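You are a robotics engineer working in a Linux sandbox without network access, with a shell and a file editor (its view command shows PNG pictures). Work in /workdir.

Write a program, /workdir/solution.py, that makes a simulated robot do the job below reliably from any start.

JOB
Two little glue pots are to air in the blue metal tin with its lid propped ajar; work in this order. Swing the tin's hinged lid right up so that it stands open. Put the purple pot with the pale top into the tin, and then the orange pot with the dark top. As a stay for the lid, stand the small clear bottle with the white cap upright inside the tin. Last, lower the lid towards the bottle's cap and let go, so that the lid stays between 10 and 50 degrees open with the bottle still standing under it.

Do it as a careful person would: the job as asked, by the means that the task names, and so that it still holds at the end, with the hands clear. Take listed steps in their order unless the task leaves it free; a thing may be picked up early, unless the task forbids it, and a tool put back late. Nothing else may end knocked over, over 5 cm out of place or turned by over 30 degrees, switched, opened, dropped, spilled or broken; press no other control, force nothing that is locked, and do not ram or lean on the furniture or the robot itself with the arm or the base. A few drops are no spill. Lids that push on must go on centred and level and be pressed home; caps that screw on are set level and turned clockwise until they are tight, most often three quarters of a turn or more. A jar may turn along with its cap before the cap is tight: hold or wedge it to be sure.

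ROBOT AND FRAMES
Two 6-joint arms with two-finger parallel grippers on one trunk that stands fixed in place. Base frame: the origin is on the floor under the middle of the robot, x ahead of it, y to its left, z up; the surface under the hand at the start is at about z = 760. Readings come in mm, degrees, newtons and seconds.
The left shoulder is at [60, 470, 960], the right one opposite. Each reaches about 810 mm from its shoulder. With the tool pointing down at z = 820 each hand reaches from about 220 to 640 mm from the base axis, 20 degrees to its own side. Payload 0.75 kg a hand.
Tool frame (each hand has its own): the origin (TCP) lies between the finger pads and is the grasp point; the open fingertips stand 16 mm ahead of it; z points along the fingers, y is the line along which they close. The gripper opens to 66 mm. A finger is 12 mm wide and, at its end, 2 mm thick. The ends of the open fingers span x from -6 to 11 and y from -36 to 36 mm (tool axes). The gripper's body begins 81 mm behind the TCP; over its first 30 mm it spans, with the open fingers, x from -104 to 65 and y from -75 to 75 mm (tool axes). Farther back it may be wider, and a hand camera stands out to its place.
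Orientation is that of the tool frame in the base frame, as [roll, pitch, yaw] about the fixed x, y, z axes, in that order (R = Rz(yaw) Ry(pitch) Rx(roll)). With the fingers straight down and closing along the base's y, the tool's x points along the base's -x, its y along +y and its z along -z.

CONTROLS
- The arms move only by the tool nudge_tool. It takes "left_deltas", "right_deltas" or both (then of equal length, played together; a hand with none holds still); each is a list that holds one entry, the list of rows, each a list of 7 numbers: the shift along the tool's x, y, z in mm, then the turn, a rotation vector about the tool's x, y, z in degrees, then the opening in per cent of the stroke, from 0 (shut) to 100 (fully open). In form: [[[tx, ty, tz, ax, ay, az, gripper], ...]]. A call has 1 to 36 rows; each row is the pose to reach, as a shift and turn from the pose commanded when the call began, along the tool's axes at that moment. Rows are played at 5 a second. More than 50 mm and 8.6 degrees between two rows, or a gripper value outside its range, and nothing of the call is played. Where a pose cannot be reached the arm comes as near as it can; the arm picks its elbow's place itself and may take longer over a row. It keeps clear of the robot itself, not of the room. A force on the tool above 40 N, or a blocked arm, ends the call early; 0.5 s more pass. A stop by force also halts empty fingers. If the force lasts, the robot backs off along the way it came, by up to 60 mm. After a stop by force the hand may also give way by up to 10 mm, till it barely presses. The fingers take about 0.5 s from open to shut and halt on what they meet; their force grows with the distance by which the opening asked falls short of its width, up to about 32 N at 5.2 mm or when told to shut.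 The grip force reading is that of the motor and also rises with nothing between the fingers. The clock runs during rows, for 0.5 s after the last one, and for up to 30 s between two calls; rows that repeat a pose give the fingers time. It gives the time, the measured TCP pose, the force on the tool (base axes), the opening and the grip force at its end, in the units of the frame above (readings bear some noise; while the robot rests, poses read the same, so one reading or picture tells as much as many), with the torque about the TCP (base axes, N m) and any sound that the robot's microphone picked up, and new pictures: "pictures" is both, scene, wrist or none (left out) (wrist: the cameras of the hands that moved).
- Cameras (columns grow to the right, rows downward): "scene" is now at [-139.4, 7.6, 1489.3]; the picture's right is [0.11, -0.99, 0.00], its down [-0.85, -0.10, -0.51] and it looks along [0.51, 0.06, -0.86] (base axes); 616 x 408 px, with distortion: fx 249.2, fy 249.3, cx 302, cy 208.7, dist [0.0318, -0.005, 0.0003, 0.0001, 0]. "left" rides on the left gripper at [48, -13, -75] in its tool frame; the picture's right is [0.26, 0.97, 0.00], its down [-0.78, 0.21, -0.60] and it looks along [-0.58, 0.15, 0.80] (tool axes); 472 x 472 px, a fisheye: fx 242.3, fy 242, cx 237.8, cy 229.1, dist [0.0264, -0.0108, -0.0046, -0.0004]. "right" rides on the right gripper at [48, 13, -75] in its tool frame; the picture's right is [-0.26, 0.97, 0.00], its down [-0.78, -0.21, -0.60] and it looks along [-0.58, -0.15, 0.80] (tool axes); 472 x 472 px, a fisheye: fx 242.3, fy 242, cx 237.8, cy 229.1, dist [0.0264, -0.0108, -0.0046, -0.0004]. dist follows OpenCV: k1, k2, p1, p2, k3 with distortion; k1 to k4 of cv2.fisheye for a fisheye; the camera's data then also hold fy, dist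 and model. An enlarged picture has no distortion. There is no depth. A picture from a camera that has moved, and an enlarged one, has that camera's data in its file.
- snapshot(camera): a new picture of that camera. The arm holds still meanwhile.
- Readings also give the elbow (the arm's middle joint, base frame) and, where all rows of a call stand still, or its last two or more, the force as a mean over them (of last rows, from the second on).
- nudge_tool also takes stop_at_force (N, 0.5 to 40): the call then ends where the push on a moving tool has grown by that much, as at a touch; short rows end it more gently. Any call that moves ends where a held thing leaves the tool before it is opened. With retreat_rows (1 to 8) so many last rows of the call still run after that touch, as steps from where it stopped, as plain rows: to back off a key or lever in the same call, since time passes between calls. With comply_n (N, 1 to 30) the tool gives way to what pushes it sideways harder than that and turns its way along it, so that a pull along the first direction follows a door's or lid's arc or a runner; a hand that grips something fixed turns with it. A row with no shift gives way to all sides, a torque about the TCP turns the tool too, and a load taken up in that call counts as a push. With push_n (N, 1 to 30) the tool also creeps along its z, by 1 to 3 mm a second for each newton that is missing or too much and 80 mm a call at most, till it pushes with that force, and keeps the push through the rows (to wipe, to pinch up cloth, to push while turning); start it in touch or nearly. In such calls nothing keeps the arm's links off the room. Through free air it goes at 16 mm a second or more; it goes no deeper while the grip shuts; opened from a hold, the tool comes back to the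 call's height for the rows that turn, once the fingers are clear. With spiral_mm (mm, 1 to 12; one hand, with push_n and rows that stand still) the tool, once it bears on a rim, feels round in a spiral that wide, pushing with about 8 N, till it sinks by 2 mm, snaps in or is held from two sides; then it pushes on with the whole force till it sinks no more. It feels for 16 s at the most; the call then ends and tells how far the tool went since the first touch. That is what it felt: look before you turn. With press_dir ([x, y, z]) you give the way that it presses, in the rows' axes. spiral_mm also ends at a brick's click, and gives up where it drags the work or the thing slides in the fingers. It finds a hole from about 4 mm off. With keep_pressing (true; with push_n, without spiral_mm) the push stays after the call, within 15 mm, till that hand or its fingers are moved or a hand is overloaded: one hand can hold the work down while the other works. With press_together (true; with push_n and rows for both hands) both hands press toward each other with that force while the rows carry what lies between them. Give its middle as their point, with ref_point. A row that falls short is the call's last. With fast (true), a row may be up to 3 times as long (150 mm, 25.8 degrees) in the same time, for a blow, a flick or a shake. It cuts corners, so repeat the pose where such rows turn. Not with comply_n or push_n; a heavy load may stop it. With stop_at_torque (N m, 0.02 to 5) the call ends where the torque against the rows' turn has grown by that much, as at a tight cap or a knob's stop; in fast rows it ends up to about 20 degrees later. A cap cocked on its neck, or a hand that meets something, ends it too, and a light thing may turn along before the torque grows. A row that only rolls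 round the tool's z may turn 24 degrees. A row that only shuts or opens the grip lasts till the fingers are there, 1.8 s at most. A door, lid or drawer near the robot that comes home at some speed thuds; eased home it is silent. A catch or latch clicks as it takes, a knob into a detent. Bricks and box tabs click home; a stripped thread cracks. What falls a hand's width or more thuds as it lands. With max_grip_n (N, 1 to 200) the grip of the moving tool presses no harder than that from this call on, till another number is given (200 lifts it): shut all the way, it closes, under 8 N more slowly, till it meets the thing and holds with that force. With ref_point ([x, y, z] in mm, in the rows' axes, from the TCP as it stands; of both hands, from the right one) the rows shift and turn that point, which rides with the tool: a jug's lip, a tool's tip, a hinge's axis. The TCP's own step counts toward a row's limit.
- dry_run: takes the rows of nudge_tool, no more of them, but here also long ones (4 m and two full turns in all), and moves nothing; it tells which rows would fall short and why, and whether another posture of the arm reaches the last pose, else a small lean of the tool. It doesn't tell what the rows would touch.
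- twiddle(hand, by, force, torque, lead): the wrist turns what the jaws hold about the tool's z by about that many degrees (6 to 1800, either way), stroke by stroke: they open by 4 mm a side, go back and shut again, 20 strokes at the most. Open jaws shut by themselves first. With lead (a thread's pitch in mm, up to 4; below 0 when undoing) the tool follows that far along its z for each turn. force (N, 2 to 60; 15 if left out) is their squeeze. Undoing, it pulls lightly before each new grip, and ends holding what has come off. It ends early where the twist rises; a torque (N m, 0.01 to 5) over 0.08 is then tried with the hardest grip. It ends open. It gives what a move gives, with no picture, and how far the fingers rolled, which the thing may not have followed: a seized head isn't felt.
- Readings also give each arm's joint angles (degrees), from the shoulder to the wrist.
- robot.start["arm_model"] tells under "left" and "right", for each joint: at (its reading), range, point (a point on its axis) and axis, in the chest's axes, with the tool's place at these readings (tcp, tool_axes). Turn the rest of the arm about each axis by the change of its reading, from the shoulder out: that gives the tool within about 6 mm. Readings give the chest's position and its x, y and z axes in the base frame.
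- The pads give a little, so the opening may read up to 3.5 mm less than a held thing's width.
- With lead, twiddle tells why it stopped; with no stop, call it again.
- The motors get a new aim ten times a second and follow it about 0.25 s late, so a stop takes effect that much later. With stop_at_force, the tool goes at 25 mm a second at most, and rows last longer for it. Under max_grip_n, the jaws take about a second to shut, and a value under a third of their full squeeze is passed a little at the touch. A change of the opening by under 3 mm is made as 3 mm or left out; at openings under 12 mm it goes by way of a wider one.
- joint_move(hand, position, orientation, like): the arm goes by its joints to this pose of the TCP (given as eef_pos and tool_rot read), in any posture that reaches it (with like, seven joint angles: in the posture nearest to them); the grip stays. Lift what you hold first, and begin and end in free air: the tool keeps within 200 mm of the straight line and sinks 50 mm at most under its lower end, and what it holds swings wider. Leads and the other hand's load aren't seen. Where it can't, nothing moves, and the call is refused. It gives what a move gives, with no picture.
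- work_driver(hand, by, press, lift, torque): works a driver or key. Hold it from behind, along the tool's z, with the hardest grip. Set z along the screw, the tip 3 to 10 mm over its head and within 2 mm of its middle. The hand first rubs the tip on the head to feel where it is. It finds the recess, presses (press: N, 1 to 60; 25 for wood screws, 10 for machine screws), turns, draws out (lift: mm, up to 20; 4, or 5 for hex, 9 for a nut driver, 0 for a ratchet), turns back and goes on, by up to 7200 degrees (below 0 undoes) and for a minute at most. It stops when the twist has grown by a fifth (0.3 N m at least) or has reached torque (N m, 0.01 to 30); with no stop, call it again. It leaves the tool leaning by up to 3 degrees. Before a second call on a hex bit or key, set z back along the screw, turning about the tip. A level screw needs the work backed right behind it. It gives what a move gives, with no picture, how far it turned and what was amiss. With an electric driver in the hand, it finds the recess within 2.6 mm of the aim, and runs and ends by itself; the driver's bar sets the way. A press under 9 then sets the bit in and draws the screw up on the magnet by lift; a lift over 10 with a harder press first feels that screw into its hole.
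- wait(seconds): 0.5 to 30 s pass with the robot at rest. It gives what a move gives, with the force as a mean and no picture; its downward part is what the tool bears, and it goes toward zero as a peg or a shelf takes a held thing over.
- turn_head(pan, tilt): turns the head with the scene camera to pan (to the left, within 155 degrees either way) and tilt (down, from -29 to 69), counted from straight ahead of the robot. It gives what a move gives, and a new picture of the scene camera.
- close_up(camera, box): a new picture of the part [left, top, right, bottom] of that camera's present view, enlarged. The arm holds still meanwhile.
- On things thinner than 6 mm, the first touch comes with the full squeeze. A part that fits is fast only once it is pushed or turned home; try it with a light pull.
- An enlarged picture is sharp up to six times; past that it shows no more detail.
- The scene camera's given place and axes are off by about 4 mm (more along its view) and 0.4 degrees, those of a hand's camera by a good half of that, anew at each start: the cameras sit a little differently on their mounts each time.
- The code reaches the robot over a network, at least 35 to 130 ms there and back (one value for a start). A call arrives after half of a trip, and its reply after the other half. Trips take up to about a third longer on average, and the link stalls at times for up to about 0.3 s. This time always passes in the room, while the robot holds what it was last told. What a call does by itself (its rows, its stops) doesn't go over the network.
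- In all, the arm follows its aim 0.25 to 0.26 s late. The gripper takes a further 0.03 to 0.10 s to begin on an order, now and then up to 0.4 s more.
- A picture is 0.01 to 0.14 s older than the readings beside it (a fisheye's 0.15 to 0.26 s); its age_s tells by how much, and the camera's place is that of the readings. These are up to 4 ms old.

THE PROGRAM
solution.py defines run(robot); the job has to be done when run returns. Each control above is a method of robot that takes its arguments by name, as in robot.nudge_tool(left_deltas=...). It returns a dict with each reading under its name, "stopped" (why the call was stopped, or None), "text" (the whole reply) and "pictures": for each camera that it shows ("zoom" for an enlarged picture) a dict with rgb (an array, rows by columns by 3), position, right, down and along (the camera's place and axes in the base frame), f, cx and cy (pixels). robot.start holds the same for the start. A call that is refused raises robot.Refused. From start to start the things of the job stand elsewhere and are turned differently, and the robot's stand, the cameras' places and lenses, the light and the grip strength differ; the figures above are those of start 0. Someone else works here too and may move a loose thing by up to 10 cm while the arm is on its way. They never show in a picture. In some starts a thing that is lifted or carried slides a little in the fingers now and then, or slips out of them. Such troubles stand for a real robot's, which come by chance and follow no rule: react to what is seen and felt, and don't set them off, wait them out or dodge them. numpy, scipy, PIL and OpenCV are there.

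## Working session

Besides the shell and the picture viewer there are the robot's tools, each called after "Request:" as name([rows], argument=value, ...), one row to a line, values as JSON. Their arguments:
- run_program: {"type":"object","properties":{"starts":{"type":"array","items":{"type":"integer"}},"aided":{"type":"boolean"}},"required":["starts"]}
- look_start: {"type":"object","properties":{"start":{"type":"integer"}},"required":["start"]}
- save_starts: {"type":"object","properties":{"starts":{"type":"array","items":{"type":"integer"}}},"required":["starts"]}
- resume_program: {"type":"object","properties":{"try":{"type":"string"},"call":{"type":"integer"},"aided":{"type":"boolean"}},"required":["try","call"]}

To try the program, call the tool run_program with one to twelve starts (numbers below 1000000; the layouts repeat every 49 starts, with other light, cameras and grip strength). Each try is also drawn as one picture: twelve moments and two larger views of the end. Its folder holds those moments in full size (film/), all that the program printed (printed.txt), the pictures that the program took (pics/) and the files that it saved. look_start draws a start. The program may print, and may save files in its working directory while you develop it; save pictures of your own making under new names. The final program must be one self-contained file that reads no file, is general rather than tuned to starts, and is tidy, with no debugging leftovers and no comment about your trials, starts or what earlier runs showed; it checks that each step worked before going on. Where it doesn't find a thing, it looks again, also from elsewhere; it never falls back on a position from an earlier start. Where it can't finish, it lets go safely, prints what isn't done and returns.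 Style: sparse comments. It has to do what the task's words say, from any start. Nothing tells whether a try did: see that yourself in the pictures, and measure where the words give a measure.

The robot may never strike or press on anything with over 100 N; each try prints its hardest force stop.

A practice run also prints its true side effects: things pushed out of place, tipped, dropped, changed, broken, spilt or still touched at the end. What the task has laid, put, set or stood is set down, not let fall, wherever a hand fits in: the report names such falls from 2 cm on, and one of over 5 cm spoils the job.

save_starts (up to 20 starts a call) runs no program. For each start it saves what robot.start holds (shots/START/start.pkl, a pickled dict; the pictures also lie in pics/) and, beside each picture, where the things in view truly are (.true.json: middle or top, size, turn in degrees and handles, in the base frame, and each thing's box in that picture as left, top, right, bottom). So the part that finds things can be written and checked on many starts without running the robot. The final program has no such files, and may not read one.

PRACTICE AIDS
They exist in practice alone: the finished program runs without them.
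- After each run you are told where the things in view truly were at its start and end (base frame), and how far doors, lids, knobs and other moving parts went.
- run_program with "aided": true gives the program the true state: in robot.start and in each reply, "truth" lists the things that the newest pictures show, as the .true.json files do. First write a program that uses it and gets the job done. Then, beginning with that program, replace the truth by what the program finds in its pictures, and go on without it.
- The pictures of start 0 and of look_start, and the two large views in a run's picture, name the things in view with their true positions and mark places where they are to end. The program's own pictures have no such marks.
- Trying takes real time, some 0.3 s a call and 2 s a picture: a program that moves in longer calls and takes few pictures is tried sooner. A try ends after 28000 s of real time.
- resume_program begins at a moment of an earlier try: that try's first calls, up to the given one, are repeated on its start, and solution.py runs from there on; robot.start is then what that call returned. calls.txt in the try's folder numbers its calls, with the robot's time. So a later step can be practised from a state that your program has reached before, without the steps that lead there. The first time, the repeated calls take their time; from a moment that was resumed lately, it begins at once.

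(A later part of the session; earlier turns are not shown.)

```bash
cd /workdir/dev; cat p1_geom.py
```

```text
"""Air two glue pots in a tin whose lid is propped ajar on a bottle.

Millimetres, degrees and newtons throughout. The world frame is the base frame as the
scene camera sees it; each hand finds its true pose in it from the grain of the bench.
A hand pose is (x, y, z, heading, lean, tilt): the jaws close across the heading, and the
fingers lean from the vertical towards the heading and tilt to its left.
"""
from collections import Counter
from contextlib import suppress
from copy import copy
from dataclasses import astuple, dataclass, replace
from functools import cache, partial

import cv2
import numpy as np
from scipy.optimize import least_squares
from scipy.sparse import csr_matrix
from scipy.sparse.csgraph import dijkstra
from scipy.spatial import cKDTree
from scipy.spatial.transform import Rotation

BENCH_Z = 760.0
WORK_LOW, WORK_HIGH = np.array([225.0, -620.0]), np.array([570.0, 620.0])

TIN_HALF = np.array([120.0, 85.0])
TIN_FLOOR_Z, TIN_RIM_Z = BENCH_Z + 4, BENCH_Z + 70
HINGE_Y, HINGE_Z = 87.0, BENCH_Z + 71
LID_BOX = np.array([[-120.0, 2, 0], [120, 172, 2]])
TAB_BOX = np.array([[-25.0, 172, 0], [25, 184, 2]])
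LABEL_BOX = np.array([[-30.0, 76, 2], [30, 98, 2]])
TIN_BOX = np.array([[*-TIN_HALF, BENCH_Z], [*TIN_HALF, TIN_RIM_Z]])
LID_OPEN, PROPPED = 105.0, (10.0, 50.0)
THING_RADIUS = 17.0
CARRY_LEANS = np.array([-42.0, -30, -15, 0, 10, 20, 28, 35, 42, 48, 55])
TAB_WIDTH, TAB_PINCH, TAB_VIEW = 50.0, (0.0, 183.0, 1.0), 40.0

PINCH_DEPTH, INWARDS = 4.5, 1.0
TIN_SLIDE = 25.0
MOST_TRIES = 8

UPPER_ARM, FOREARM, HAND_LENGTH = np.array([59.55, 0.0, 300.0]), 300.0, 199.7
TOOL_AXES = np.array([[0.0, 0, 1], [0, 1, 0], [-1, 0, 0]])
JOINT_RANGE = np.array([[-120.0, -98, 15, -160, 12, -160], [120, 64, 180, 160, 118, 160]])
REACH, EASY_REACH = 589.0, 560.0
TRAVEL_RADIUS = 9.0
SIGHTING_POSES = [(310, 280, 960, 0, 0), (340, 200, 940, 70, 15), (320, 120, 950, -80, 10),
                  (330, 60, 1020, -30, 35), (350, 170, 940, 120, -15), (300, 250, 930, -120, -10)]
POSE_SCALE = np.array([1, 1, 1, 1.5, 2.5, 2.5])
FOREARM_BALLS = [(0.1, 42), (0.2, 42), (0.3, 42), (0.4, 40), (0.5, 30), (0.6, 28), (0.7, 28), (0.8, 30), (0.9, 42), (1, 50)]
FULL_OPENING, RELEASE_OPENING = 66.0, 48.0
TIP, TIP_HALF_WIDTH, FINGER_TAPER = np.array([3.3, 0.0, 16.0]), 5.1, np.array([-0.29, 0.23])


class Trouble(Exception):
    """A step that did not work out."""


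def turn(axis, degrees):
    """Rotation matrices about the x (0), y (1) or z (2) axis."""
    a = np.radians(degrees)
    i, j = (axis + 1) % 3, (axis + 2) % 3
    R = np.zeros(np.shape(a) + (3, 3))
    R[..., axis, axis] = 1
    R[..., i, i] = R[..., j, j] = np.cos(a)
    R[..., j, i], R[..., i, j] = np.sin(a), -np.sin(a)
    return R


def rigid(R, p):
    T = np.zeros(np.shape(R)[:-2] + (4, 4))
    T[..., :3, :3], T[..., :3, 3], T[..., 3, 3] = R, p, 1
    return T


def from_twist(x):
    return rigid(Rotation.from_rotvec(x[3:6], degrees=True).as_matrix(), x[:3])


def twist_between(A, B):
    """Shift and rotation vector that take A to B, in the outer frame."""
    R = B[..., :3, :3] @ np.swapaxes(A[..., :3, :3], -1, -2)
    spin = Rotation.from_matrix(R).as_rotvec(degrees=True)
    return np.concatenate([B[..., :3, 3] - A[..., :3, 3], spin], -1)


def apply(T, points):
    return np.asarray(points, float) @ np.swapaxes(T[..., :3, :3], -1, -2) + T[..., None, :3, 3]


def norm(v):
    return np.linalg.norm(v, axis=-1)


def wrap(degrees):
    return (degrees + 180) % 360 - 180


def bearing(v):
    return np.degrees(np.arctan2(v[..., 1], v[..., 0]))


def grid(*axes):
    return np.stack(np.meshgrid(*axes, indexing="ij"), -1).reshape(-1, len(axes))


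def tool_frame(pose):
    pose = np.asarray(pose, float)
    R = turn(2, pose[..., 3]) @ turn(1, -pose[..., 4]) @ turn(0, pose[..., 5]) @ np.diag([-1.0, 1, -1])
    return rigid(R, pose[..., :3])


def pose_with(tool_point, at, heading, lean, tilt=0.0):
    """The hand pose that puts a point of the tool at a place."""
    at = np.asarray(at, float)
    pose = np.stack(np.broadcast_arrays(at[..., 0], at[..., 1], at[..., 2], heading, lean, tilt), -1)
    pose[..., :3] -= (tool_frame(pose)[..., :3, :3] @ np.asarray(tool_point)[..., None])[..., 0]
    return pose


def shifted(pose, x=0.0, y=0.0, z=0.0):
    return pose + np.array([x, y, z, 0, 0, 0])


def backed(pose, distance):
    out = np.array(pose, float)
    out[..., :3] -= distance * tool_frame(pose)[..., :3, 2]
    return out


def forward(shoulder, q):
    upper = turn(2, q[..., 0]) @ turn(1, q[..., 1])
    fore = upper @ turn(1, q[..., 2] - 90)
    R = fore @ turn(0, q[..., 3]) @ turn(1, q[..., 4]) @ turn(0, q[..., 5]) @ TOOL_AXES
    return rigid(R, shoulder + upper @ UPPER_ARM + FOREARM * fore[..., 0] + HAND_LENGTH * R[..., 2])


def weight_levers(joints):
    """The lever of the arm's weight about each joint, in metres."""
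    q = joints + 0.01 * np.eye(7, 6)
    T, elbow = forward(np.zeros(3), q), turn(1, q[:, 1]) @ UPPER_ARM
    height = 0.26 * elbow[:, 2] + 0.74 * T[:, 2, 3] - 115 * T[:, 2, 2]
    return (height[:6] - height[6]) / np.radians(10)


def inverse(shoulder, T):
    """Joint angles (elbow up, wrist bent down), elbow and wrist. Out of reach, the arm is straight."""
    wrist = T[..., :3, 3] - HAND_LENGTH * T[..., :3, 2]
    w = wrist - shoulder
    out, span, upper = norm(w[..., :2]), norm(w), norm(UPPER_ARM)
    rise = np.arctan2(w[..., 2], out)
    rise = rise + np.arccos(np.clip((upper**2 + span**2 - FOREARM**2) / (2 * upper * span), -1, 1))
    dip = np.degrees(np.arctan2(upper * np.sin(rise) - w[..., 2], out - upper * np.cos(rise)))
    q0 = bearing(w)
    q1 = np.degrees(np.arctan2(UPPER_ARM[2], UPPER_ARM[0]) - rise)
    M = turn(1, -dip) @ turn(2, -q0) @ T[..., :3, :3] @ TOOL_AXES.T
    q3 = np.degrees(np.arctan2(M[..., 1, 0], -M[..., 2, 0]))
    q4 = np.degrees(np.arccos(np.clip(M[..., 0, 0], -1, 1)))
    q5 = np.degrees(np.arctan2(M[..., 0, 1], M[..., 0, 2]))
    elbow = shoulder + turn(2, q0) @ turn(1, q1) @ UPPER_ARM
    return np.stack([q0, q1, dip - q1 + 90, q3, q4, q5], -1), elbow, wrist


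@dataclass
class Tin:
    """The tin's x runs along the hinge and its y towards it; the lid's y points from hinge to tab."""
    x: float
    y: float
    yaw: float
    angle: float = 0.0

    def body(self):
        return rigid(turn(2, self.yaw), [self.x, self.y, 0])

    def lid(self, angle=None):
        angle = self.angle if angle is None else angle
        return self.body() @ rigid(turn(2, 180) @ turn(0, angle), [0, HINGE_Y, HINGE_Z])

    def is_ajar(self):
        return 3 < self.angle < LID_OPEN - 2

    def is_like(self, other):
        return norm(np.subtract(astuple(self), astuple(other))) < 8

    def local(self, xy):
        return (np.asarray(xy) - [self.x, self.y]) @ turn(2, self.yaw)[:2, :2]

    def outside_by(self, xy):
        return (np.abs(self.local(xy)) - TIN_HALF).max(-1)

    def floor_z(self, xy):
        return TIN_FLOOR_Z if self.outside_by(xy) < 0 else BENCH_Z

    def moved_from(self, before, point):
        """Where a point of the tin has gone since it stood as before."""
        return apply(self.body() @ np.linalg.inv(before.body()), [point])[0]


@dataclass(eq=False)
class Thing:
    """A round thing made of parts (radius, from, to). Its foot is the point of the floor under its grip.

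    rim_hue weighs the logarithms of red, green and blue so that a pot's rim stands out.
    When it has fallen, its axis is tipped from the vertical towards a heading.
    """
    name: str
    parts: list
    top_radius: float
    rim_hue: tuple
    grip_height: float
    grip_depth: float
    grip_force: float
    least_score: float
    foot: np.ndarray = None
    tipped: float = 0.0
    heading: float = 0.0
    placed: bool = False

    @property
    def height(self):
        return self.parts[-1][2]

    @property
    def in_tin(self):
        return self.foot is not None and self.foot[2] > BENCH_Z

    def grip_point(self, foot):
        return foot + [0, 0, np.abs(turn(1, self.tipped)[2]) @ [THING_RADIUS, 0, self.grip_height]]

    def frame(self):
        R = turn(2, self.heading) @ turn(1, self.tipped)
        along = self.grip_height if self.tipped < 135 else self.height - self.grip_height
        return rigid(R, self.grip_point(self.foot) - along * R[:, 2])

    def axis(self):
        return self.frame()[:3, 2]

    def adopt(self, share, fitted):
        """Take over the place of a fitted outline, if enough of it was found."""
        LOG("fit", self.name, share, fitted.foot, fitted.tipped, fitted.heading)
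        if share > 0.68:
            self.foot, self.tipped, self.heading = fitted.foot, fitted.tipped * (fitted.tipped > 10), fitted.heading
        return share > 0.68

    def righted(self):
        """The thing after a carry, which turns it upright by a quarter turn at most."""
        return replace(self, tipped=90.0 * (self.tipped > 135))

    def solid(self):
        return solid(self.frame(), (0, 0, 0), (0, 0, self.height), THING_RADIUS)

    def top_rim(self):
        return apply(self.frame(), THING_RADIUS * turn(2, np.arange(0, 360, 30))[..., 0] + [0, 0, self.height])

    def pose(self, foot, heading, lean):
        return pose_with(TIP - [0, 0, self.grip_depth], self.grip_point(foot), heading, lean)

    def load(self, lean):
        """Balls round the thing in the frame of the tool that will set it down with this lean."""
        balls = chain((0, 0, 10, 23), (0, 0, self.height - 8, 23))
        into_tool = np.linalg.inv(tool_frame(replace(self, tipped=0).pose(np.zeros(3), 0, lean)))
        return np.c_[apply(into_tool, balls[:, :3]), balls[:, 3]]


def job_things():
    pot, bottle = [(THING_RADIUS, 0.3, 18)], [(THING_RADIUS, 0.5, 62), (11.5, 85, 99)]
    return [Thing("purple pot", pot, 15.4, (0.5, -1, 0.5), 11.5, 7, 18, 0.6),
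            Thing("orange pot", pot, 15.4, (1, -0.75, -0.25), 11.5, 7, 18, 0.6),
            Thing("bottle", bottle, 11.2, None, 57, 12, 15, 0.82)]
```

```bash
cd /workdir/dev; cat p2_view.py
```

```text
class View:
    """A picture with its lens and the camera's frame in the world."""

    def __init__(self, picture, frame=None):
        self.rgb = np.asarray(picture["rgb"], np.float32)
        axes = np.column_stack([picture["right"], picture["down"], picture["along"]])
        given = rigid(Rotation.from_matrix(axes).as_matrix(), picture["position"])
        self.frame = given if frame is None else frame
        self.focal = np.array([picture["f"], picture.get("fy", picture["f"])], float)
        self.centre = np.array([picture["cx"], picture["cy"]], float)
        self.model, self.k = picture.get("model"), picture.get("dist")
        self.clear = np.zeros(self.rgb.shape[:2], np.float32)
        self.clear[2:-2, 2:-2] = 1

    @property
    def eye(self):
        return self.frame[:3, 3]

    def project(self, points):
        d = (np.asarray(points, float) - self.eye) @ self.frame[:3, :3]
        if self.model == "fisheye":
            r = np.hypot(d[..., 0], d[..., 1]) + 1e-9
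            t = np.arctan2(r, d[..., 2])
            bent = np.where(t < 1.0, t * np.polyval([*self.k[3::-1], 1], t * t), 3 * t)
            xy = d[..., :2] * (bent / r)[..., None]
        else:
            xy = d[..., :2] / np.maximum(d[..., 2:], 1e-3)
            if self.model:
                r2 = np.minimum((xy**2).sum(-1, keepdims=True), 4)
                xy = xy * (1 + r2 * (self.k[0] + r2 * self.k[1]))
        return xy * self.focal + self.centre

    def pixels_per_mm(self, points):
        return self.focal[0] / norm(np.asarray(points) - self.eye)

    def at_height(self, point, z):
        """The point at another height that shows in the same place."""
        return point + (point - self.eye) * (z - point[2]) / (point[2] - self.eye[2])

    def sees(self, points):
        return sample(self.clear, self.project(points)) > 0.99

    def hide(self, points, grow=7):
        """Leave out the part of the picture that a convex body covers."""
        uv = np.clip(self.project(points), -20000, 20000).astype(np.int32)
        hull = cv2.convexHull(uv)
        cv2.fillConvexPoly(self.clear, hull, 0)
        cv2.polylines(self.clear, [hull], True, 0, grow)

    def from_above(self, xs, ys, z):
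        """The picture laid onto a level plane, indexed [x, y], and where that is valid."""
        uv = self.project(grid(xs, ys, [z]).reshape(len(xs), len(ys), 3))
        return sample(self.rgb, uv), sample(self.clear, uv) > 0.99


def sample(image, uv):
    flat = np.clip(uv, -1e4, 1e4).reshape(-1, 2).astype(np.float32)
    count, width = len(flat), 1024
    flat = np.pad(flat, ((0, width - count % width), (0, 0))).reshape(-1, width, 2)
    values = cv2.remap(image, flat, None, cv2.INTER_LINEAR)
    return values.reshape(-1, *image.shape[2:])[:count].reshape(uv.shape[:-1] + image.shape[2:])


def blur(image, sigma):
    return cv2.GaussianBlur(image, (0, 0), sigma)


def peak_offset(before, at, after):
    return np.clip(0.5 * (after - before) / np.maximum(2 * at - before - after, 1e-9), -1, 1)


class BenchMap:
    """The grain of the wooden bench at 1 mm a pixel, against which cameras are located."""
    XS, YS = np.arange(200.0, 510), np.arange(-640.0, 640)

    def __init__(self, views):
        self.camera = views[0].frame
        layers = [self.grain(view, self.YS) for view in views]
        cover = sum(mask for _, mask in layers)
        self.texture = sum(texture for texture, _ in layers) / np.maximum(cover, 1)
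        self.wood = np.minimum(cover, 1)

    def grain(self, view, ys):
        rgb, valid = view.from_above(self.XS, ys, BENCH_Z)
        red, _, blue = np.moveaxis(blur(rgb, 1), -1, 0)
        wood = valid & (red > 1.04 * blue) & (red < 2.4 * blue) & (red > 40)
        mask = cv2.erode(wood.astype(np.float32), np.ones((5, 5)))
        light = np.log(rgb.mean(2) + 5) * mask
        fine, broad = (blur(light, s) / (blur(mask, s) + 1e-4) for s in (1, 6))
        return np.clip(fine - broad, -0.06, 0.06) * mask, mask

    def is_bare(self, points):
        return sample(blur(self.wood, 18), (points[:, :2] - [self.XS[0], self.YS[0]])[:, ::-1]) > 0.9

    def matches(self, view, search, half):
        """Pairs of bench points: where a patch seems to be, and where the map has it."""
        reach = min(1.9 * (view.eye[2] - BENCH_Z) + 60, 1100)
        first, last = np.searchsorted(self.YS, view.eye[1] + np.array([-reach, reach]))
        if last - first < 4 * half:
            return np.zeros((2, 0, 3))
        texture, mask = self.grain(view, self.YS[first:last])
        pairs = []
        for i, j in grid(np.arange(half, len(self.XS) - half, 14), np.arange(first + half, last - half, 14)):
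            seems = np.array([self.XS[i], self.YS[j], BENCH_Z])
            own = np.s_[i - half:i + half + 1, j - first - half:j - first + half + 1]
            if norm(seems - view.eye) > reach or mask[own].mean() < 0.85:
                continue
            if self.wood[i - half:i + half + 1, j - half:j + half + 1].mean() < 0.6:
                continue
            a, b = max(0, i - half - search), max(0, j - half - search)
            area = self.texture[a:i + half + search + 1, b:j + half + search + 1]
            score = cv2.matchTemplate(area, texture[own], cv2.TM_CCOEFF_NORMED)
            _, best, _, (v, u) = cv2.minMaxLoc(score)
            if best > 0.45 and 0 < u < score.shape[0] - 1 and 0 < v < score.shape[1] - 1:
                x = self.XS[a + half + u] + peak_offset(*score[u - 1:u + 2, v])
                y = self.YS[b + half + v] + peak_offset(*score[u, v - 1:v + 2])
                pairs.append((seems, (x, y, BENCH_Z)))
        return np.reshape(pairs, (-1, 2, 3)).swapaxes(0, 1)

    def locate(self, view, search):
        """Gives rays in the camera's axes and the bench points they meet, or None if the grain is not found."""
        view = copy(view)
        for radius, half in ((search, 20), (8, 16), (4, 14)):
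            seems, truly = self.matches(view, radius, half)
            if len(seems) < 20:
                return None
            frame, rays = view.frame, (seems - view.eye) @ view.frame[:3, :3]
            x = np.zeros(6)
            for scale in (radius / 3, radius / 8, 0):
                fit = least_squares(lambda x: (on_bench(frame @ from_twist(x), rays) - truly[:, :2]).ravel(),
                                    x, loss="cauchy", f_scale=max(scale, 0.6))
                x = fit.x
            view.frame = frame @ from_twist(x)
        good = norm(fit.fun.reshape(-1, 2)) < 1.2
        if good.sum() < 20 or good.mean() < 0.7:
            return None
        some = np.flatnonzero(good)[np.linspace(0, good.sum() - 1, min(good.sum(), 40)).astype(int)]
        return rays[some], truly[some]


def on_bench(camera, rays):
    d, eye = rays @ camera[:3, :3].T, camera[:3, 3]
    return eye[:2] + d[:, :2] * (BENCH_Z - eye[2]) / d[:, 2:]


def edge_normals(view, points, tangents):
    uv = view.project(points)
    along = view.project(points + 0.5 * tangents) - uv
    return uv, along[..., ::-1] * [1, -1] / (norm(along)[..., None] + 1e-9)


def fit_edges(view, model, start, slack, reaches, image=None):
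    """Move a model's outline onto the picture's edges.

    model(x) gives outline points and tangents; it is shown the first x, too, to settle which are visible.
    Gives x and, for each point, whether it is in view and whether it has found an edge.
    """
    image = blur(np.sqrt(view.rgb) if image is None else image, 0.7).reshape(*view.clear.shape, -1)
    x = start = np.array(start, float)
    for reach in reaches:
        outline = model(x)
        points, tangents = outline(x)
        uv, normal = edge_normals(view, points, tangents)
        scale = view.pixels_per_mm(points)
        span = np.maximum(reach * scale, 2.0)
        steps = span[:, None] * np.linspace(-1, 1, 8 * int(span.max(initial=2) / 2) + 1)
        probes = uv[:, None] + steps[..., None] * normal[:, None]
        across = normal[:, None] * 0.75
        strength = norm(sum(sample(image, probes + side + across) - sample(image, probes + side - across)
                            for side in np.multiply.outer([-2, 0, 2], across[..., ::-1] * [1, -1]))
                        .reshape(*steps.shape, -1)) / 3
        in_view = (sample(view.clear, probes) > 0.99).all(1)
        best = (strength * (1 - 0.5 * (steps / span[:, None]) ** 2)).argmax(1)
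        rows, k = np.arange(len(uv)), np.clip(best, 1, steps.shape[1] - 2)
        offset = steps[rows, k] + peak_offset(*(strength[rows, k + d] for d in (-1, 0, 1))) * np.diff(steps)[:, 0]
        found = in_view & (best == k) & (strength[rows, k] > 0.3)
        edge = uv + offset[:, None] * normal
        weight = found * np.minimum(strength[rows, k], 1)

        def misses(x):
            return ((view.project(outline(x)[0]) - edge) * normal).sum(1)

        for _ in range(3):
            robust = weight / np.hypot(1, misses(x) / np.maximum(span / 3, 0.8))
            x = least_squares(lambda x: np.r_[misses(x) * robust, (x - start) / slack], x, max_nfev=8).x
    return x, in_view, found & (np.abs(misses(x)) < np.maximum(1.2 * scale, 1.2))


def line_points(a, b, spacing, trim=2.0):
    a, b = np.array(a, float), np.array(b, float)
    length = norm(b - a)
    t = np.linspace(trim, length - trim, max(2, round(length / spacing)))
    return np.stack([a + np.outer(t, b - a) / length, np.tile((b - a) / length, (len(t), 1))])


def box_outline(box, eye, spacing):
    """Points and tangents on the silhouette of a box, seen from eye in the box's own frame."""
    facing = np.array([eye < box[0], eye > box[1]])
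    parts = [np.zeros((2, 0, 3))]
    for axis in range(3):
        i, j = (axis + 1) % 3, (axis + 2) % 3
        for a, b in grid([0, 1], [0, 1]):
            if facing[a, i] != facing[b, j] and box[1, axis] - box[0, axis] > 8:
                ends = box.copy()
                ends[:, i], ends[:, j] = box[a, i], box[b, j]
                parts.append(line_points(*ends, spacing))
    return np.concatenate(parts, 1)


def behind_box(box, eye, points):
    with np.errstate(divide="ignore", invalid="ignore"):
        t = (box[:, None] - eye) / (points - eye)
    enter, leave = t.min(0).max(1), t.max(0).min(1)
    return (enter < leave) & (leave > 0) & (enter < 1 - 1 / norm(points - eye))


def tin_outline(tin, eye):
    """The edges that show from eye: a function of the tin's state, and each point's part."""
    body, lid = tin.body(), tin.lid()
    body_eye, lid_eye = (apply(np.linalg.inv(T), [eye])[0] for T in (body, lid))
    parts = {"lid": box_outline(LID_BOX, lid_eye, 7), "tab": box_outline(TAB_BOX, lid_eye, 2.5)}
    parts["tab"] = parts["tab"][:, parts["tab"][0, :, 1] > TAB_BOX[0, 1] + 1]
    if lid_eye[2] > 0.2 * norm(lid_eye):
        parts["label"] = box_outline(LABEL_BOX, lid_eye, 5)
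    walls = []
    for axis, sign in grid([0, 1], [-1, 1]):
        ends = np.array([-TIN_HALF + 10, TIN_HALF - 10])
        ends[:, axis] = sign * TIN_HALF[axis]
        if sign * body_eye[axis] > TIN_HALF[axis] + 15:
            walls.append(line_points(*np.c_[ends, [BENCH_Z + 1] * 2], 14))
        if tin.angle > 8:
            walls.append(line_points(*np.c_[ends, [TIN_RIM_Z] * 2], 7))
    if walls:
        parts["body"] = np.concatenate(walls, 1)
    names = np.concatenate([[name] * part.shape[1] for name, part in parts.items()])
    local = np.concatenate(list(parts.values()), 1)

    def outline(state):
        frames = np.where((names == "body")[:, None, None], state.body(), state.lid())
        points, tangents = (frames[:, :3, :3] @ local[..., None])[..., 0]
        return points + frames[:, :3, 3], tangents

    world = outline(tin)[0]
    in_lid, in_body = (apply(np.linalg.inv(T), world) for T in (lid, body))
    hidden = behind_box(LID_BOX + [[0, 0, 0.8], [0, 0, -0.8]], lid_eye, in_lid) & (names != "lid")
    hidden |= behind_box(TAB_BOX + [[-1], [1]], lid_eye, in_lid) & (names != "tab")
    hidden |= behind_box(TIN_BOX + [[1], [-1]], body_eye, in_body)
    names, local = names[~hidden], local[:, ~hidden]
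    return outline, names


def fit_tin(view, tin, pivot, slack, reaches):
    """Refine a tin, which may also seem to lie higher and be tipped about a pivot.

    Gives the tin, its seeming rise and, for each part in view, the share of its outline that was found.
    """
    names = []

    def model(x):
        outline, names[:] = tin_outline(Tin(*x[:4]), view.eye)

        def tipped(x):
            points, tangents = outline(Tin(*x[:4]))
            return apply(from_twist(np.r_[0, 0, x[4:], 0]), points - pivot) + pivot, tangents
        return tipped

    x, in_view, found = fit_edges(view, model, [*astuple(tin), 0, 0, 0], np.array(slack), reaches)
    parts = {str(name): in_view & (np.array(names) == name) for name in set(names)} | {"all": in_view}
    return Tin(*x[:4].tolist()), x[4], {name: float(found[part].mean()) for name, part in parts.items() if part.sum() >= 8}


def fit_near_tin(view, guess, pivot):
    slack, fits = [2, 2, 0.5, 0.4 if guess.is_ajar() else 0.01, 0.8, 0.2, 0.2], []
    for reaches in (5, 3, 1.5, 1.5), (3, 1.5), (9, 5, 3, 1.5), (7, 4, 2, 1.5):
        tin, rise, shares = fit_tin(view, guess, pivot, slack, reaches)
        fits.append((shares.get("all", 0), tin, rise))
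        if fits[-1][0] > 0.92:
            break
    return max(fits, key=lambda fit: fit[0])


def fit_distant_tin(view, guess):
    """Refine a rough guess. Gives the tin and a score up to 1."""
    middle = np.array([guess.x, guess.y, TIN_RIM_Z])
    tin, rise, shares = fit_tin(view, guess, middle, [20, 20, 10, 10 if guess.angle else 0.01, 5, 0.2, 0.2], (14, 8, 4, 2))
    x, y, _ = [tin.x, tin.y, 0] - rise * (middle - view.eye) / (middle - view.eye)[2]
    angle = tin.angle if tin.is_ajar() else LID_OPEN * (tin.angle > 90)
    sight = apply(np.linalg.inv(tin.lid()), [view.eye])[0] - TAB_PINCH
    marks = [shares.get(part, 1) + 0.3 for part in ("tab", "label") if abs(sight[2]) > 0.2 * norm(sight)]
    return Tin(x, y, tin.yaw, angle), min([shares.get("all", 0)] + marks)


def blueness(rgb):
    red, green, blue = np.moveaxis(rgb + 8, -1, 0)
    return np.clip((np.log(blue / red) - 0.25) / 0.25, 0, 1) * (green > 0.95 * red)


def is_tin_place(xy):
    return (np.abs(np.subtract(xy, [450, 0])) < [190, 440]).all(-1)


def shut_tin_guesses(view, count=3):
    """Places where a blue rectangle of the lid's size, with a label in its middle, lies; each both ways round."""
    step = 4.0
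    xs, ys = np.arange(120, 800, step), np.arange(-720, 720, step)
    rgb, _ = view.from_above(xs, ys, HINGE_Z + LID_BOX[1, 2])
    light = np.log(rgb[..., 2] + 20)
    blue = blueness(rgb) * np.exp(-blur(np.abs(light - blur(light, 1.5)), 1) / 0.1)
    blue *= np.clip(rgb[..., 2] / np.percentile(rgb[..., 2], 60), 0, 1)
    offsets = grid(*[np.arange(-42, 43) * step] * 2).reshape(85, 85, 2)
    yaws, scores = np.arange(0, 180, 4.0), []
    for yaw in yaws:
        local = np.abs(Tin(0, 0, yaw).local(offsets))
        out = (local - TIN_HALF).max(-1)
        label = (local < (LABEL_BOX[1, :2] - LABEL_BOX[0, :2]) / 2).all(-1)
        zones = ((out < -16) & ~label, 0.6), ((out < 0) & (out >= -16), 0.8), ((out >= 0) & (out < 16), -0.8), (label, -0.4)
        scores.append(cv2.filter2D(blue.astype(np.float32), -1, sum(w * z / z.sum() for z, w in zones)))
    scores, guesses = np.array(scores), []
    scores[:, ~is_tin_place(grid(xs, ys)).reshape(len(xs), -1)] = -9
    for _ in range(count):
        k, i, j = np.unravel_index(scores.argmax(), scores.shape)
        guesses.append([Tin(xs[i], ys[j], yaws[k]), Tin(xs[i], ys[j], yaws[k] - 180)])
        scores[:, max(0, i - 12):i + 12, max(0, j - 12):j + 12] = -9
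    return guesses


def edge_maps(view, spread):
    """How strongly edges of eight directions stand out."""
    image = blur(np.log(view.rgb + 20), 1)
    slopes = [np.clip(cv2.Sobel(image, -1, *d) / 0.3, -1, 1) for d in ((1, 0), (0, 1))]
    edges = [blur(norm(np.cos(a) * slopes[0] + np.sin(a) * slopes[1]).astype(np.float32), spread)
             for a in np.arange(8) * np.pi / 8]
    return np.array(edges) - np.mean(edges, 0)


def best_shift(view, edges, points, tangents, reach, step):
    """The level shift that lays an outline best onto edges, and its score."""
    shifts = grid(*[np.arange(-reach, reach + 1, step)] * 2, [0])
    sector = np.round(bearing(edge_normals(view, points, tangents)[1]) / 22.5).astype(int) % 8
    uv = np.clip(view.project(points + shifts[:, None]), 0, np.array(view.clear.shape[::-1]) - 1).astype(int)
    score = edges[sector, uv[..., 1], uv[..., 0]].mean(1)
    return shifts[score.argmax()], score.max()


def best_of(scored, count):
    return [item for _, item in sorted(scored, key=lambda pair: -pair[0])[:count]]


def shifted_tin_guesses(view, tin):
    """Places near a tin's last one where its outline lies on edges."""
    edges = edge_maps(view, 3 * view.pixels_per_mm([tin.x, tin.y, TIN_RIM_Z]))
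    outline, guesses = tin_outline(tin, view.eye)[0], []
    for yaw in tin.yaw + np.arange(-30, 31, 3):
        (dx, dy, _), score = best_shift(view, edges, *outline(replace(tin, yaw=yaw)), 114.0, 6)
        guesses.append((score, Tin(tin.x + dx, tin.y + dy, yaw, tin.angle)))
    return best_of(guesses, 4)


def hue_map(view, thing):
    logs = np.log(view.rgb + 10)
    return (logs.min(2) if thing.rim_hue is None else logs @ thing.rim_hue).astype(np.float32)


def find_tops(view, thing, low, high, floor_z):
    """Places within a rectangle where the thing's round top shows: (score, foot), the best first."""
    if (high <= low).any():
        return []
    border, r = 25, thing.top_radius
    xs, ys = (np.arange(a - border, b + border + 0.5) for a, b in zip(low, high))
    points = grid(xs, ys, [floor_z + thing.height]).reshape(len(xs), len(ys), 3)
    hue = blur(hue_map(view, thing), max(0.3, 0.35 * view.pixels_per_mm(points[::10, ::10]).max()))
    flat = np.where(view.sees(points), sample(hue, view.project(points)), np.float32("nan"))

    def at(radius, direction):
        dx, dy = radius * direction[:2] + border
        size = len(ys) - 2 * border, len(xs) - 2 * border
        return cv2.warpAffine(flat, np.array([[1, 0, -dy], [0, 1, -dx]]), size)

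    total, count = 0, 0
    for d in turn(2, np.arange(0, 360, 15))[..., 0]:
        if thing.rim_hue is None:
            contrast = (np.minimum(at(r - 1.3, d), at(r - 7, d)) - at(r + 1.3, d)) / 0.15
        else:
            rim = at(r + 0.8, d)
            contrast = np.minimum(rim - np.maximum(at(r - 2, d), at(r - 8, d)), 2 * (rim - at(r + 6, d) + 0.03)) / 0.1
        total, count = total + np.tanh(np.nan_to_num(contrast)), count + np.isfinite(contrast)
    score, found = total / np.maximum(count, 16), []
    smooth = np.pad(blur(score, 1.0), 1, "edge")
    while len(found) < 3 and score.max() > 0.25:
        i, j = np.unravel_index(np.where(score > 0.25, smooth[1:-1, 1:-1], -1).argmax(), score.shape)
        offset = peak_offset(*smooth[i:i + 3, j + 1]), peak_offset(*smooth[i + 1, j:j + 3])
        found.append((float(score[i, j]), np.r_[np.add(low, (i, j)) + offset, floor_z]))
        score[max(0, i - 20):i + 20, max(0, j - 20):j + 20] = 0
    return sorted(found, key=lambda hit: -hit[0])


def thing_outline(thing, eye):
    """The edges that show from eye: a function of the thing's state."""
    eye = apply(np.linalg.inv(thing.frame()), [eye])[0]
    outward = turn(2, np.arange(0, 360, 10))[..., 0]
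    parts = []
    for radius, low, high in thing.parts:
        facing = outward @ eye > radius
        arcs = [(low, facing | (eye[2] < low))] + [(high, facing | (eye[2] > high))] * (high == thing.height)
        for height, shows in arcs:
            parts.append(np.stack([(radius - 0.3) * outward + [0, 0, height], outward @ turn(2, 90).T])[:, shows])
        if norm(eye[:2]) > 2 * radius:
            for side in (-1, 1):
                edge = radius * turn(2, bearing(eye) + side * np.degrees(np.arccos(radius / norm(eye[:2]))))[:, 0]
                parts.append(line_points(edge + [0, 0, low], edge + [0, 0, high], 2.5))
    points, tangents = np.concatenate(parts, 1)
    return lambda state: (apply(state.frame(), points), tangents @ state.frame()[:3, :3].T)


def fit_thing(view, guess, reach):
    """Refine where and how a thing lies. Gives the share of its edges that was found, and the thing."""
    def state(x):
        return replace(guess, foot=x[:3], tipped=x[3], heading=x[4])

    def model(x):
        outline = thing_outline(state(x), view.eye)
        return lambda x: outline(state(x))

    slack = np.array([5, 5, 1, 8 if guess.tipped % 90 else 0.01, 10])
    x, in_view, found = fit_edges(view, model, [*guess.foot, guess.tipped, guess.heading], slack, (reach, 3, 1.5))
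    x[2:4] = guess.foot[2], np.clip(round(x[3]), 0, max(guess.tipped, 90))
    return found.sum() / max(in_view.sum(), 0.5 * len(found)), state(x)


def find_fallen(view, thing, low, high, floor_z):
    """Ways in which the thing may lie within a rectangle: (score, thing), the best first."""
    places = grid(*(np.arange(a, b, 2) for a, b in zip(low, high)), [BENCH_Z + THING_RADIUS])
    places = places[view.sees(places)]
    if not len(places):
        return []
    scale, hue = np.median(view.pixels_per_mm(places)), hue_map(view, thing)
    tint, edges = hue - blur(hue, 30 * scale), edge_maps(view, 1.5 * scale)
    strength, found = sample(blur(tint, 6 * scale), view.project(places)), []
    is_pot = thing.rim_hue is not None
    ways = grid([90] if is_pot else [25, 45, 65, 90], np.arange(0, 360, 15)).tolist() + [(180 * is_pot, 0)]
    while len(found) < 8 and strength.max() > 0.12:
        place, guesses = places[strength.argmax()], []
        strength[norm(places - place) < 30] = 0
        for tipped, heading in ways:
            guess = replace(thing, foot=np.array([0, 0, floor_z(place[:2])]), tipped=tipped, heading=heading)
            mark = apply(guess.frame(), [(0, 0, thing.height - 8)])[0]
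            guess.foot = guess.foot + view.at_height(place, mark[2]) - mark
            shift, score = best_shift(view, edges, *thing_outline(guess, view.eye)(guess), 10, 2)
            guess.foot += shift
            top_shows = apply(np.linalg.inv(guess.frame()), [view.eye])[0, 2] > thing.height / 2
            face = view.project(apply(guess.frame(), [(0, 0, thing.height * top_shows)]))
            if not is_pot or top_shows != (sample(tint, face)[0] > 0.25):
                guesses.append((score, guess))
        found += [fit_thing(view, guess, 4) for guess in best_of(guesses, 2)]
    return sorted(found, key=lambda hit: -hit[0])
```

```bash
cd /workdir/dev; cat p3_robot.py
```

```text
class Head:
    """The scene camera."""
    SLACK = np.array([5, 5, 8, 0.5, 0.5, 0.5])

    def __init__(self, robot):
        self.robot = robot
        self.error = np.zeros(6)
        self.picture = robot.start["pictures"]["scene"]

    def view(self, picture):
        view = View(picture)
        view.frame = view.frame @ from_twist(self.error)
        return view

    def turn(self, pan, tilt):
        self.picture = self.robot.turn_head(pan=pan, tilt=tilt)["pictures"]["scene"]

    def whole(self):
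        return self.view(self.robot.snapshot(camera="scene")["pictures"]["scene"])

    def zoom_picture(self, points):
        view = self.view(self.picture)
        uv = view.project(points).reshape(-1, 2)
        size = np.array(view.clear.shape[::-1])
        half = np.minimum(max((np.ptp(uv, axis=0) / size).max(), 1 / 6), 1) * size / 2
        middle = np.clip((uv.min(0) + uv.max(0)) / 2, half, size - half)
        box = [int(v) for v in np.r_[middle - half, middle + half]]
        return self.robot.close_up(camera="scene", box=box)["pictures"]["zoom"]

    def zoom(self, points):
        return self.view(self.zoom_picture(points))


def finger_corners(opening, sign):
    """Corners of a convex body round one finger, in the tool's frame."""
    corners = []
    for back, wider in ((0, 0), (60, 10), (75, 0)):
        xs = TIP[0] + TIP_HALF_WIDTH * np.array([-1, 1]) + FINGER_TAPER * back + [0, wider]
        corners.append(grid(xs, sign * (opening / 2 + np.array([0, 2 + min(0.4 * back, 24)])), [TIP[2] - back]))
    return np.concatenate(corners)


def fingertip_outline():
    low, high = TIP[0] - TIP_HALF_WIDTH, TIP[0] + TIP_HALF_WIDTH
    lines = []
    for sign in (-1, 1):
        a, b = (np.array([x, sign * (FULL_OPENING / 2 + 0.4), TIP[2]]) for x in (low, high))
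        lines += [line_points(a, b, 1, 1.5),
                  line_points(a, a + 30 * np.array([FINGER_TAPER[0], sign * 0.06, -1]), 2, 1.5),
                  line_points(b, b + 25 * np.array([FINGER_TAPER[1], sign * 0.36, -1]), 2, 1.5)]
    return np.concatenate(lines, 1)


class Hand:
    """One arm, moved by true poses: allows for its joints' offsets, friction and sag."""
    FRICTION = np.array([0.14, 0.48, 0.3, 0.09, 0.22, 0.2])
    LOADED_FRICTION = np.array([0, 1.65, 0.61, 2.5, 1.2, 0])
    SAG = np.array([0, 3.53, 1.77, 13.3, 7.85, 0])
    SLACK = np.array([1.5, 0.7, 0.7, 3, 3, 3, 2, 2, 2, 0.25, 0.25, 0.25])

    def __init__(self, robot, side):
        self.robot, self.side = robot, side
        self.reading = robot.start
        self.shoulder = np.round(np.add(robot.start["chest position"], robot.start["arm_model"][side]["point"][1]))
        self.mount = np.linalg.inv(self.read_frame()) @ View(robot.start["pictures"][side]).frame
        self.error = np.zeros(12)
        self.sightings, self.bad_poses = [], []
        self.grip = 100.0
        self.pose = self.held_width = None
        self.rest = np.array([300, np.sign(self.shoulder[1]) * 500, 1100, 0, 0, 0])
        self.command, self.play, self.adrift = self.joints, np.zeros(6), False

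    def read_frame(self):
        R = Rotation.from_euler("xyz", self.reading[self.side + "_tool_rot"], degrees=True).as_matrix()
        return rigid(R, self.reading[self.side + "_eef_pos"])

    @property
    def joints(self):
        return inverse(self.shoulder, self.read_frame())[0]

    @property
    def opening(self):
        return self.reading[self.side + "_grip_width"]

    @property
    def cut_short(self):
        """Why the last move ended early, if it did."""
        return self.reading["stopped"] or "out of reach" * ("out of reach" in self.reading["text"])

    def frame(self, joints=None, error=None):
        """Where the tool truly is."""
        joints = self.joints if joints is None else joints
        error = self.error if error is None else error
        return forward(self.shoulder + error[6:9], joints + error[:6])

    def camera(self, joints=None, error=None):
        error = self.error if error is None else error
        twist = from_twist(np.r_[0, 0, 0, error[9:]])
        twist[:3, 3] = TIP - twist[:3, :3] @ TIP
        return self.frame(joints, error) @ twist @ self.mount

    def posture(self, poses):
        """Joint readings, elbow and wrist for true poses."""
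        joints, elbow, wrist = inverse(self.shoulder + self.error[6:9], tool_frame(poses))
        return joints - self.error[:6], elbow, wrist

    def is_resting(self):
        return np.allclose(tool_frame(self.pose), tool_frame(self.rest), atol=0.01)

    def miss(self):
        return self.pose[:3] - self.frame()[:3, 3]

    def jump(self, pose):
        """Go to a pose in free air by the joints, which also makes the commanded pose known."""
        self.command, self.pose, self.adrift = self.aim(self.posture(pose)[0]), np.array(pose, float), False
        frame = forward(self.shoulder, self.command)
        angles = Rotation.from_matrix(frame[:3, :3]).as_euler("xyz", degrees=True)
        self.reading = self.robot.joint_move(hand=self.side, position=frame[:3, 3].tolist(), orientation=angles.tolist())

    def play_rows(self, aims, **options):
        """Command joint aims, adding rows where two lie too far apart."""
        rows, last = [], self.command
        for aim in aims:
            gap = twist_between(*forward(self.shoulder, np.array([last, aim])))
            rows += list(np.linspace(last, aim, 2 + int(max(norm(gap[:3]) / 42, norm(gap[3:]) / 7.5)))[1:])
            last = aim
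        for part in np.array_split(rows, -(-len(rows) // 36)):
            steps = np.linalg.inv(forward(self.shoulder, self.command)) @ forward(self.shoulder, part)
            deltas = np.c_[twist_between(np.eye(4), steps), np.full(len(steps), self.grip)]
            self.reading = self.robot.nudge_tool(**{self.side + "_deltas": [deltas.tolist()]}, **options)
            self.command = part[-1]
            if self.cut_short:
                self.play, self.adrift = np.zeros(6), True
                self.command = (self.joints + self.aim(self.joints)) / 2
                return

    def aim(self, joints):
        """The command that brings the joints to these readings."""
        levers = weight_levers(joints)
        return joints + self.SAG * levers + (self.FRICTION + self.LOADED_FRICTION * np.abs(levers)) * self.play

    def step(self, poses):
        """One call through closely spaced poses. Gives the index of the one it got to."""
        last, aims = self.joints, []
        for wanted in self.posture(poses)[0]:
            self.play = np.clip(self.play + (wanted - last) / 0.06, -1, 1)
            aims.append(self.aim(wanted))
            last = wanted
        self.play_rows(aims + aims[-1:])
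        if self.cut_short:
            return norm(twist_between(self.frame(), tool_frame(poses)) * [1, 1, 1, 3, 3, 3]).argmin()
        if self.adrift and not self.held_width:
            self.command, self.adrift = self.aim(self.joints), False
        return len(poses) - 1

    def follow(self, corners, spacing=20.0):
        """Move along a path. A stretched arm reads its own friction as a force, so there a stop is tried again."""
        ahead, stops = polyline(unwound(self.shoulder, [self.pose, *corners]), spacing), 0
        while len(ahead):
            leeway, reached = 40 if self.adrift else 20, self.step(ahead[:6 if self.adrift else 24])
            self.pose, ahead = ahead[reached], ahead[reached + (not self.cut_short):]
            stops += bool(self.cut_short)
            if self.held_width and (self.opening < self.held_width - 6 or "left the tool" in self.cut_short):
                self.held_width = None
                raise Trouble(f"the {self.side} hand has lost its hold")
            stretched = norm(self.posture(self.pose)[2] - self.shoulder) > EASY_REACH
            if stops > 3 * stretched or norm(self.miss()) > leeway:
                self.adrift = True
                raise Trouble(f"the {self.side} hand is held back")

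    def arrive(self, corners, tolerance):
        """Move slowly, and make up for a small miss."""
        self.follow(corners, 3)
        for _ in range(2):
            if 0.6 * tolerance < norm(self.miss()) < 2 * tolerance:
                self.step(np.array([self.pose] * 4))
        if norm(self.miss()) > tolerance:
            raise Trouble(f"the {self.side} hand did not get to its place")

    def set_grip(self, opening, **options):
        """Move the jaws and wait till they are there or press on something."""
        self.grip, self.play = 100 * opening / FULL_OPENING, np.zeros(6)
        aim = self.aim(self.joints)
        for _ in range(3):
            self.play_rows([aim] * 6, **options)
            if abs(self.opening - opening) < 3.5 or self.reading[self.side + "_gripper_force"] > 5 or self.cut_short:
                break

    def grasp(self, width, force):
        self.set_grip(0, max_grip_n=force)
        if norm(self.miss()) > 3.5:
            raise Trouble(f"the {self.side} hand drifted as it closed")
        if not width - 4 < self.opening < width + 2.5:
            raise Trouble(f"the {self.side} hand closed to {self.opening:.0f} mm instead of {width:.0f}")
        self.held_width = width

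    def release(self, opening):
        self.held_width = None
        self.set_grip(opening)

    def hulls(self):
        """Corners of convex bodies round the upper arm, the forearm and the hand."""
        _, elbow, wrist = inverse(self.shoulder, self.frame())
        cube = grid(*[[-45, 45]] * 3)
        body = np.r_[grid([-115, 75], [-80, 80], [-HAND_LENGTH, -65]), grid([-15, 20], [-40, 40], [TIP[2] + 15])]
        return np.r_[self.shoulder + cube, elbow + cube], np.r_[elbow + cube, wrist + cube], apply(self.frame(), body)

    def picture(self):
        return self.robot.snapshot(camera=self.side)["pictures"][self.side]

    def view(self, picture):
        view = View(picture, self.camera())
        for sign in (-1, 1):
            view.hide(apply(self.frame(), finger_corners(self.opening, sign)))
            view.hide(apply(self.frame(), grid([-25, 35], sign * (self.opening / 2 + np.array([0, 45])), [-40, -65])))
        return view

    def find_bearings(self, bench, outwards):
        """Look at the bench from several poses to learn the arm's errors. Tells whether that worked."""
        side, pictures = np.sign(self.shoulder[1]), []
        for x, y, z, swivel, lean in SIGHTING_POSES:
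            place = np.array([x, side * (y + outwards), z])
            self.follow([(*place, bearing(place - self.shoulder) - side * swivel, lean, 0)], 25)
            pictures.append(self.picture())
            self.sight(pictures[-1], bench)
        self.follow([self.rest], 25)
        return len(self.sightings) > 2 and self.find_fingertips(pictures)

    def find_fingertips(self, pictures):
        """Fix the camera's place on the hand from where the open fingers show."""
        view = View(pictures[0], self.mount)
        image = np.mean([4 * np.log(View(picture).rgb.max(2) + 10) for picture in pictures], 0)
        points, tangents = fingertip_outline()
        shift, _, found = fit_edges(view, lambda _: lambda x: (points - x, tangents), np.zeros(3), 10, (8, 4, 2, 1), image)
        if found.mean() > 0.7:
            self.mount = rigid(view.frame[:3, :3], view.eye + shift)
        return found.mean() > 0.7

    def sight(self, picture, bench):
        """Keep what a picture shows of the bench's grain, and refit the arm's errors."""
        seen = bench.locate(self.view(picture), 16 if len(self.sightings) > 2 else 40)
        if seen is None:
            return False
        rays, points = seen
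        tool, here = self.frame(), on_bench(self.camera(), rays)
        wobbles = np.diag([0.5, 0.5, 0.5, 0.15, 0.15, 0.1])
        J = np.transpose([(on_bench(tool @ from_twist(w) @ np.linalg.inv(tool) @ self.camera(), rays) - here).ravel()
                          for w in wobbles])
        whiten = np.linalg.inv(np.linalg.cholesky(J @ J.T + 0.4**2 * np.eye(len(J))))
        self.sightings.append((self.joints, rays, apply(np.linalg.inv(bench.camera), points), whiten))
        self.error = least_squares(self.misfit, self.error, args=(bench.camera,), x_scale=self.SLACK).x
        return True

    def misfit(self, error, scene_camera):
        parts = [whiten @ (on_bench(self.camera(joints, error), rays) - on_bench(scene_camera, scene_rays)).ravel()
                 for joints, rays, scene_rays, whiten in self.sightings]
        return np.concatenate([*parts, error / self.SLACK])

    def look(self, bench):
        picture = self.picture()
        self.sight(picture, bench)
        return self.view(picture)


def calibrate_scene(head, hands, bench):
    """Fit the scene camera's own error together with those of the arms."""
    given = bench.camera @ np.linalg.inv(from_twist(head.error))

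    def misfit(x):
        camera = given @ from_twist(x[:6])
        return np.concatenate([x[:6] / head.SLACK] + [h.misfit(e, camera) for h, e in zip(hands, x[6:].reshape(-1, 12))])

    x = np.concatenate([head.error] + [hand.error for hand in hands])
    x = least_squares(misfit, x, x_scale=np.concatenate([head.SLACK] + [hand.SLACK for hand in hands])).x
    head.error = x[:6]
    for hand, error in zip(hands, x[6:].reshape(-1, 12)):
        hand.error = error
```

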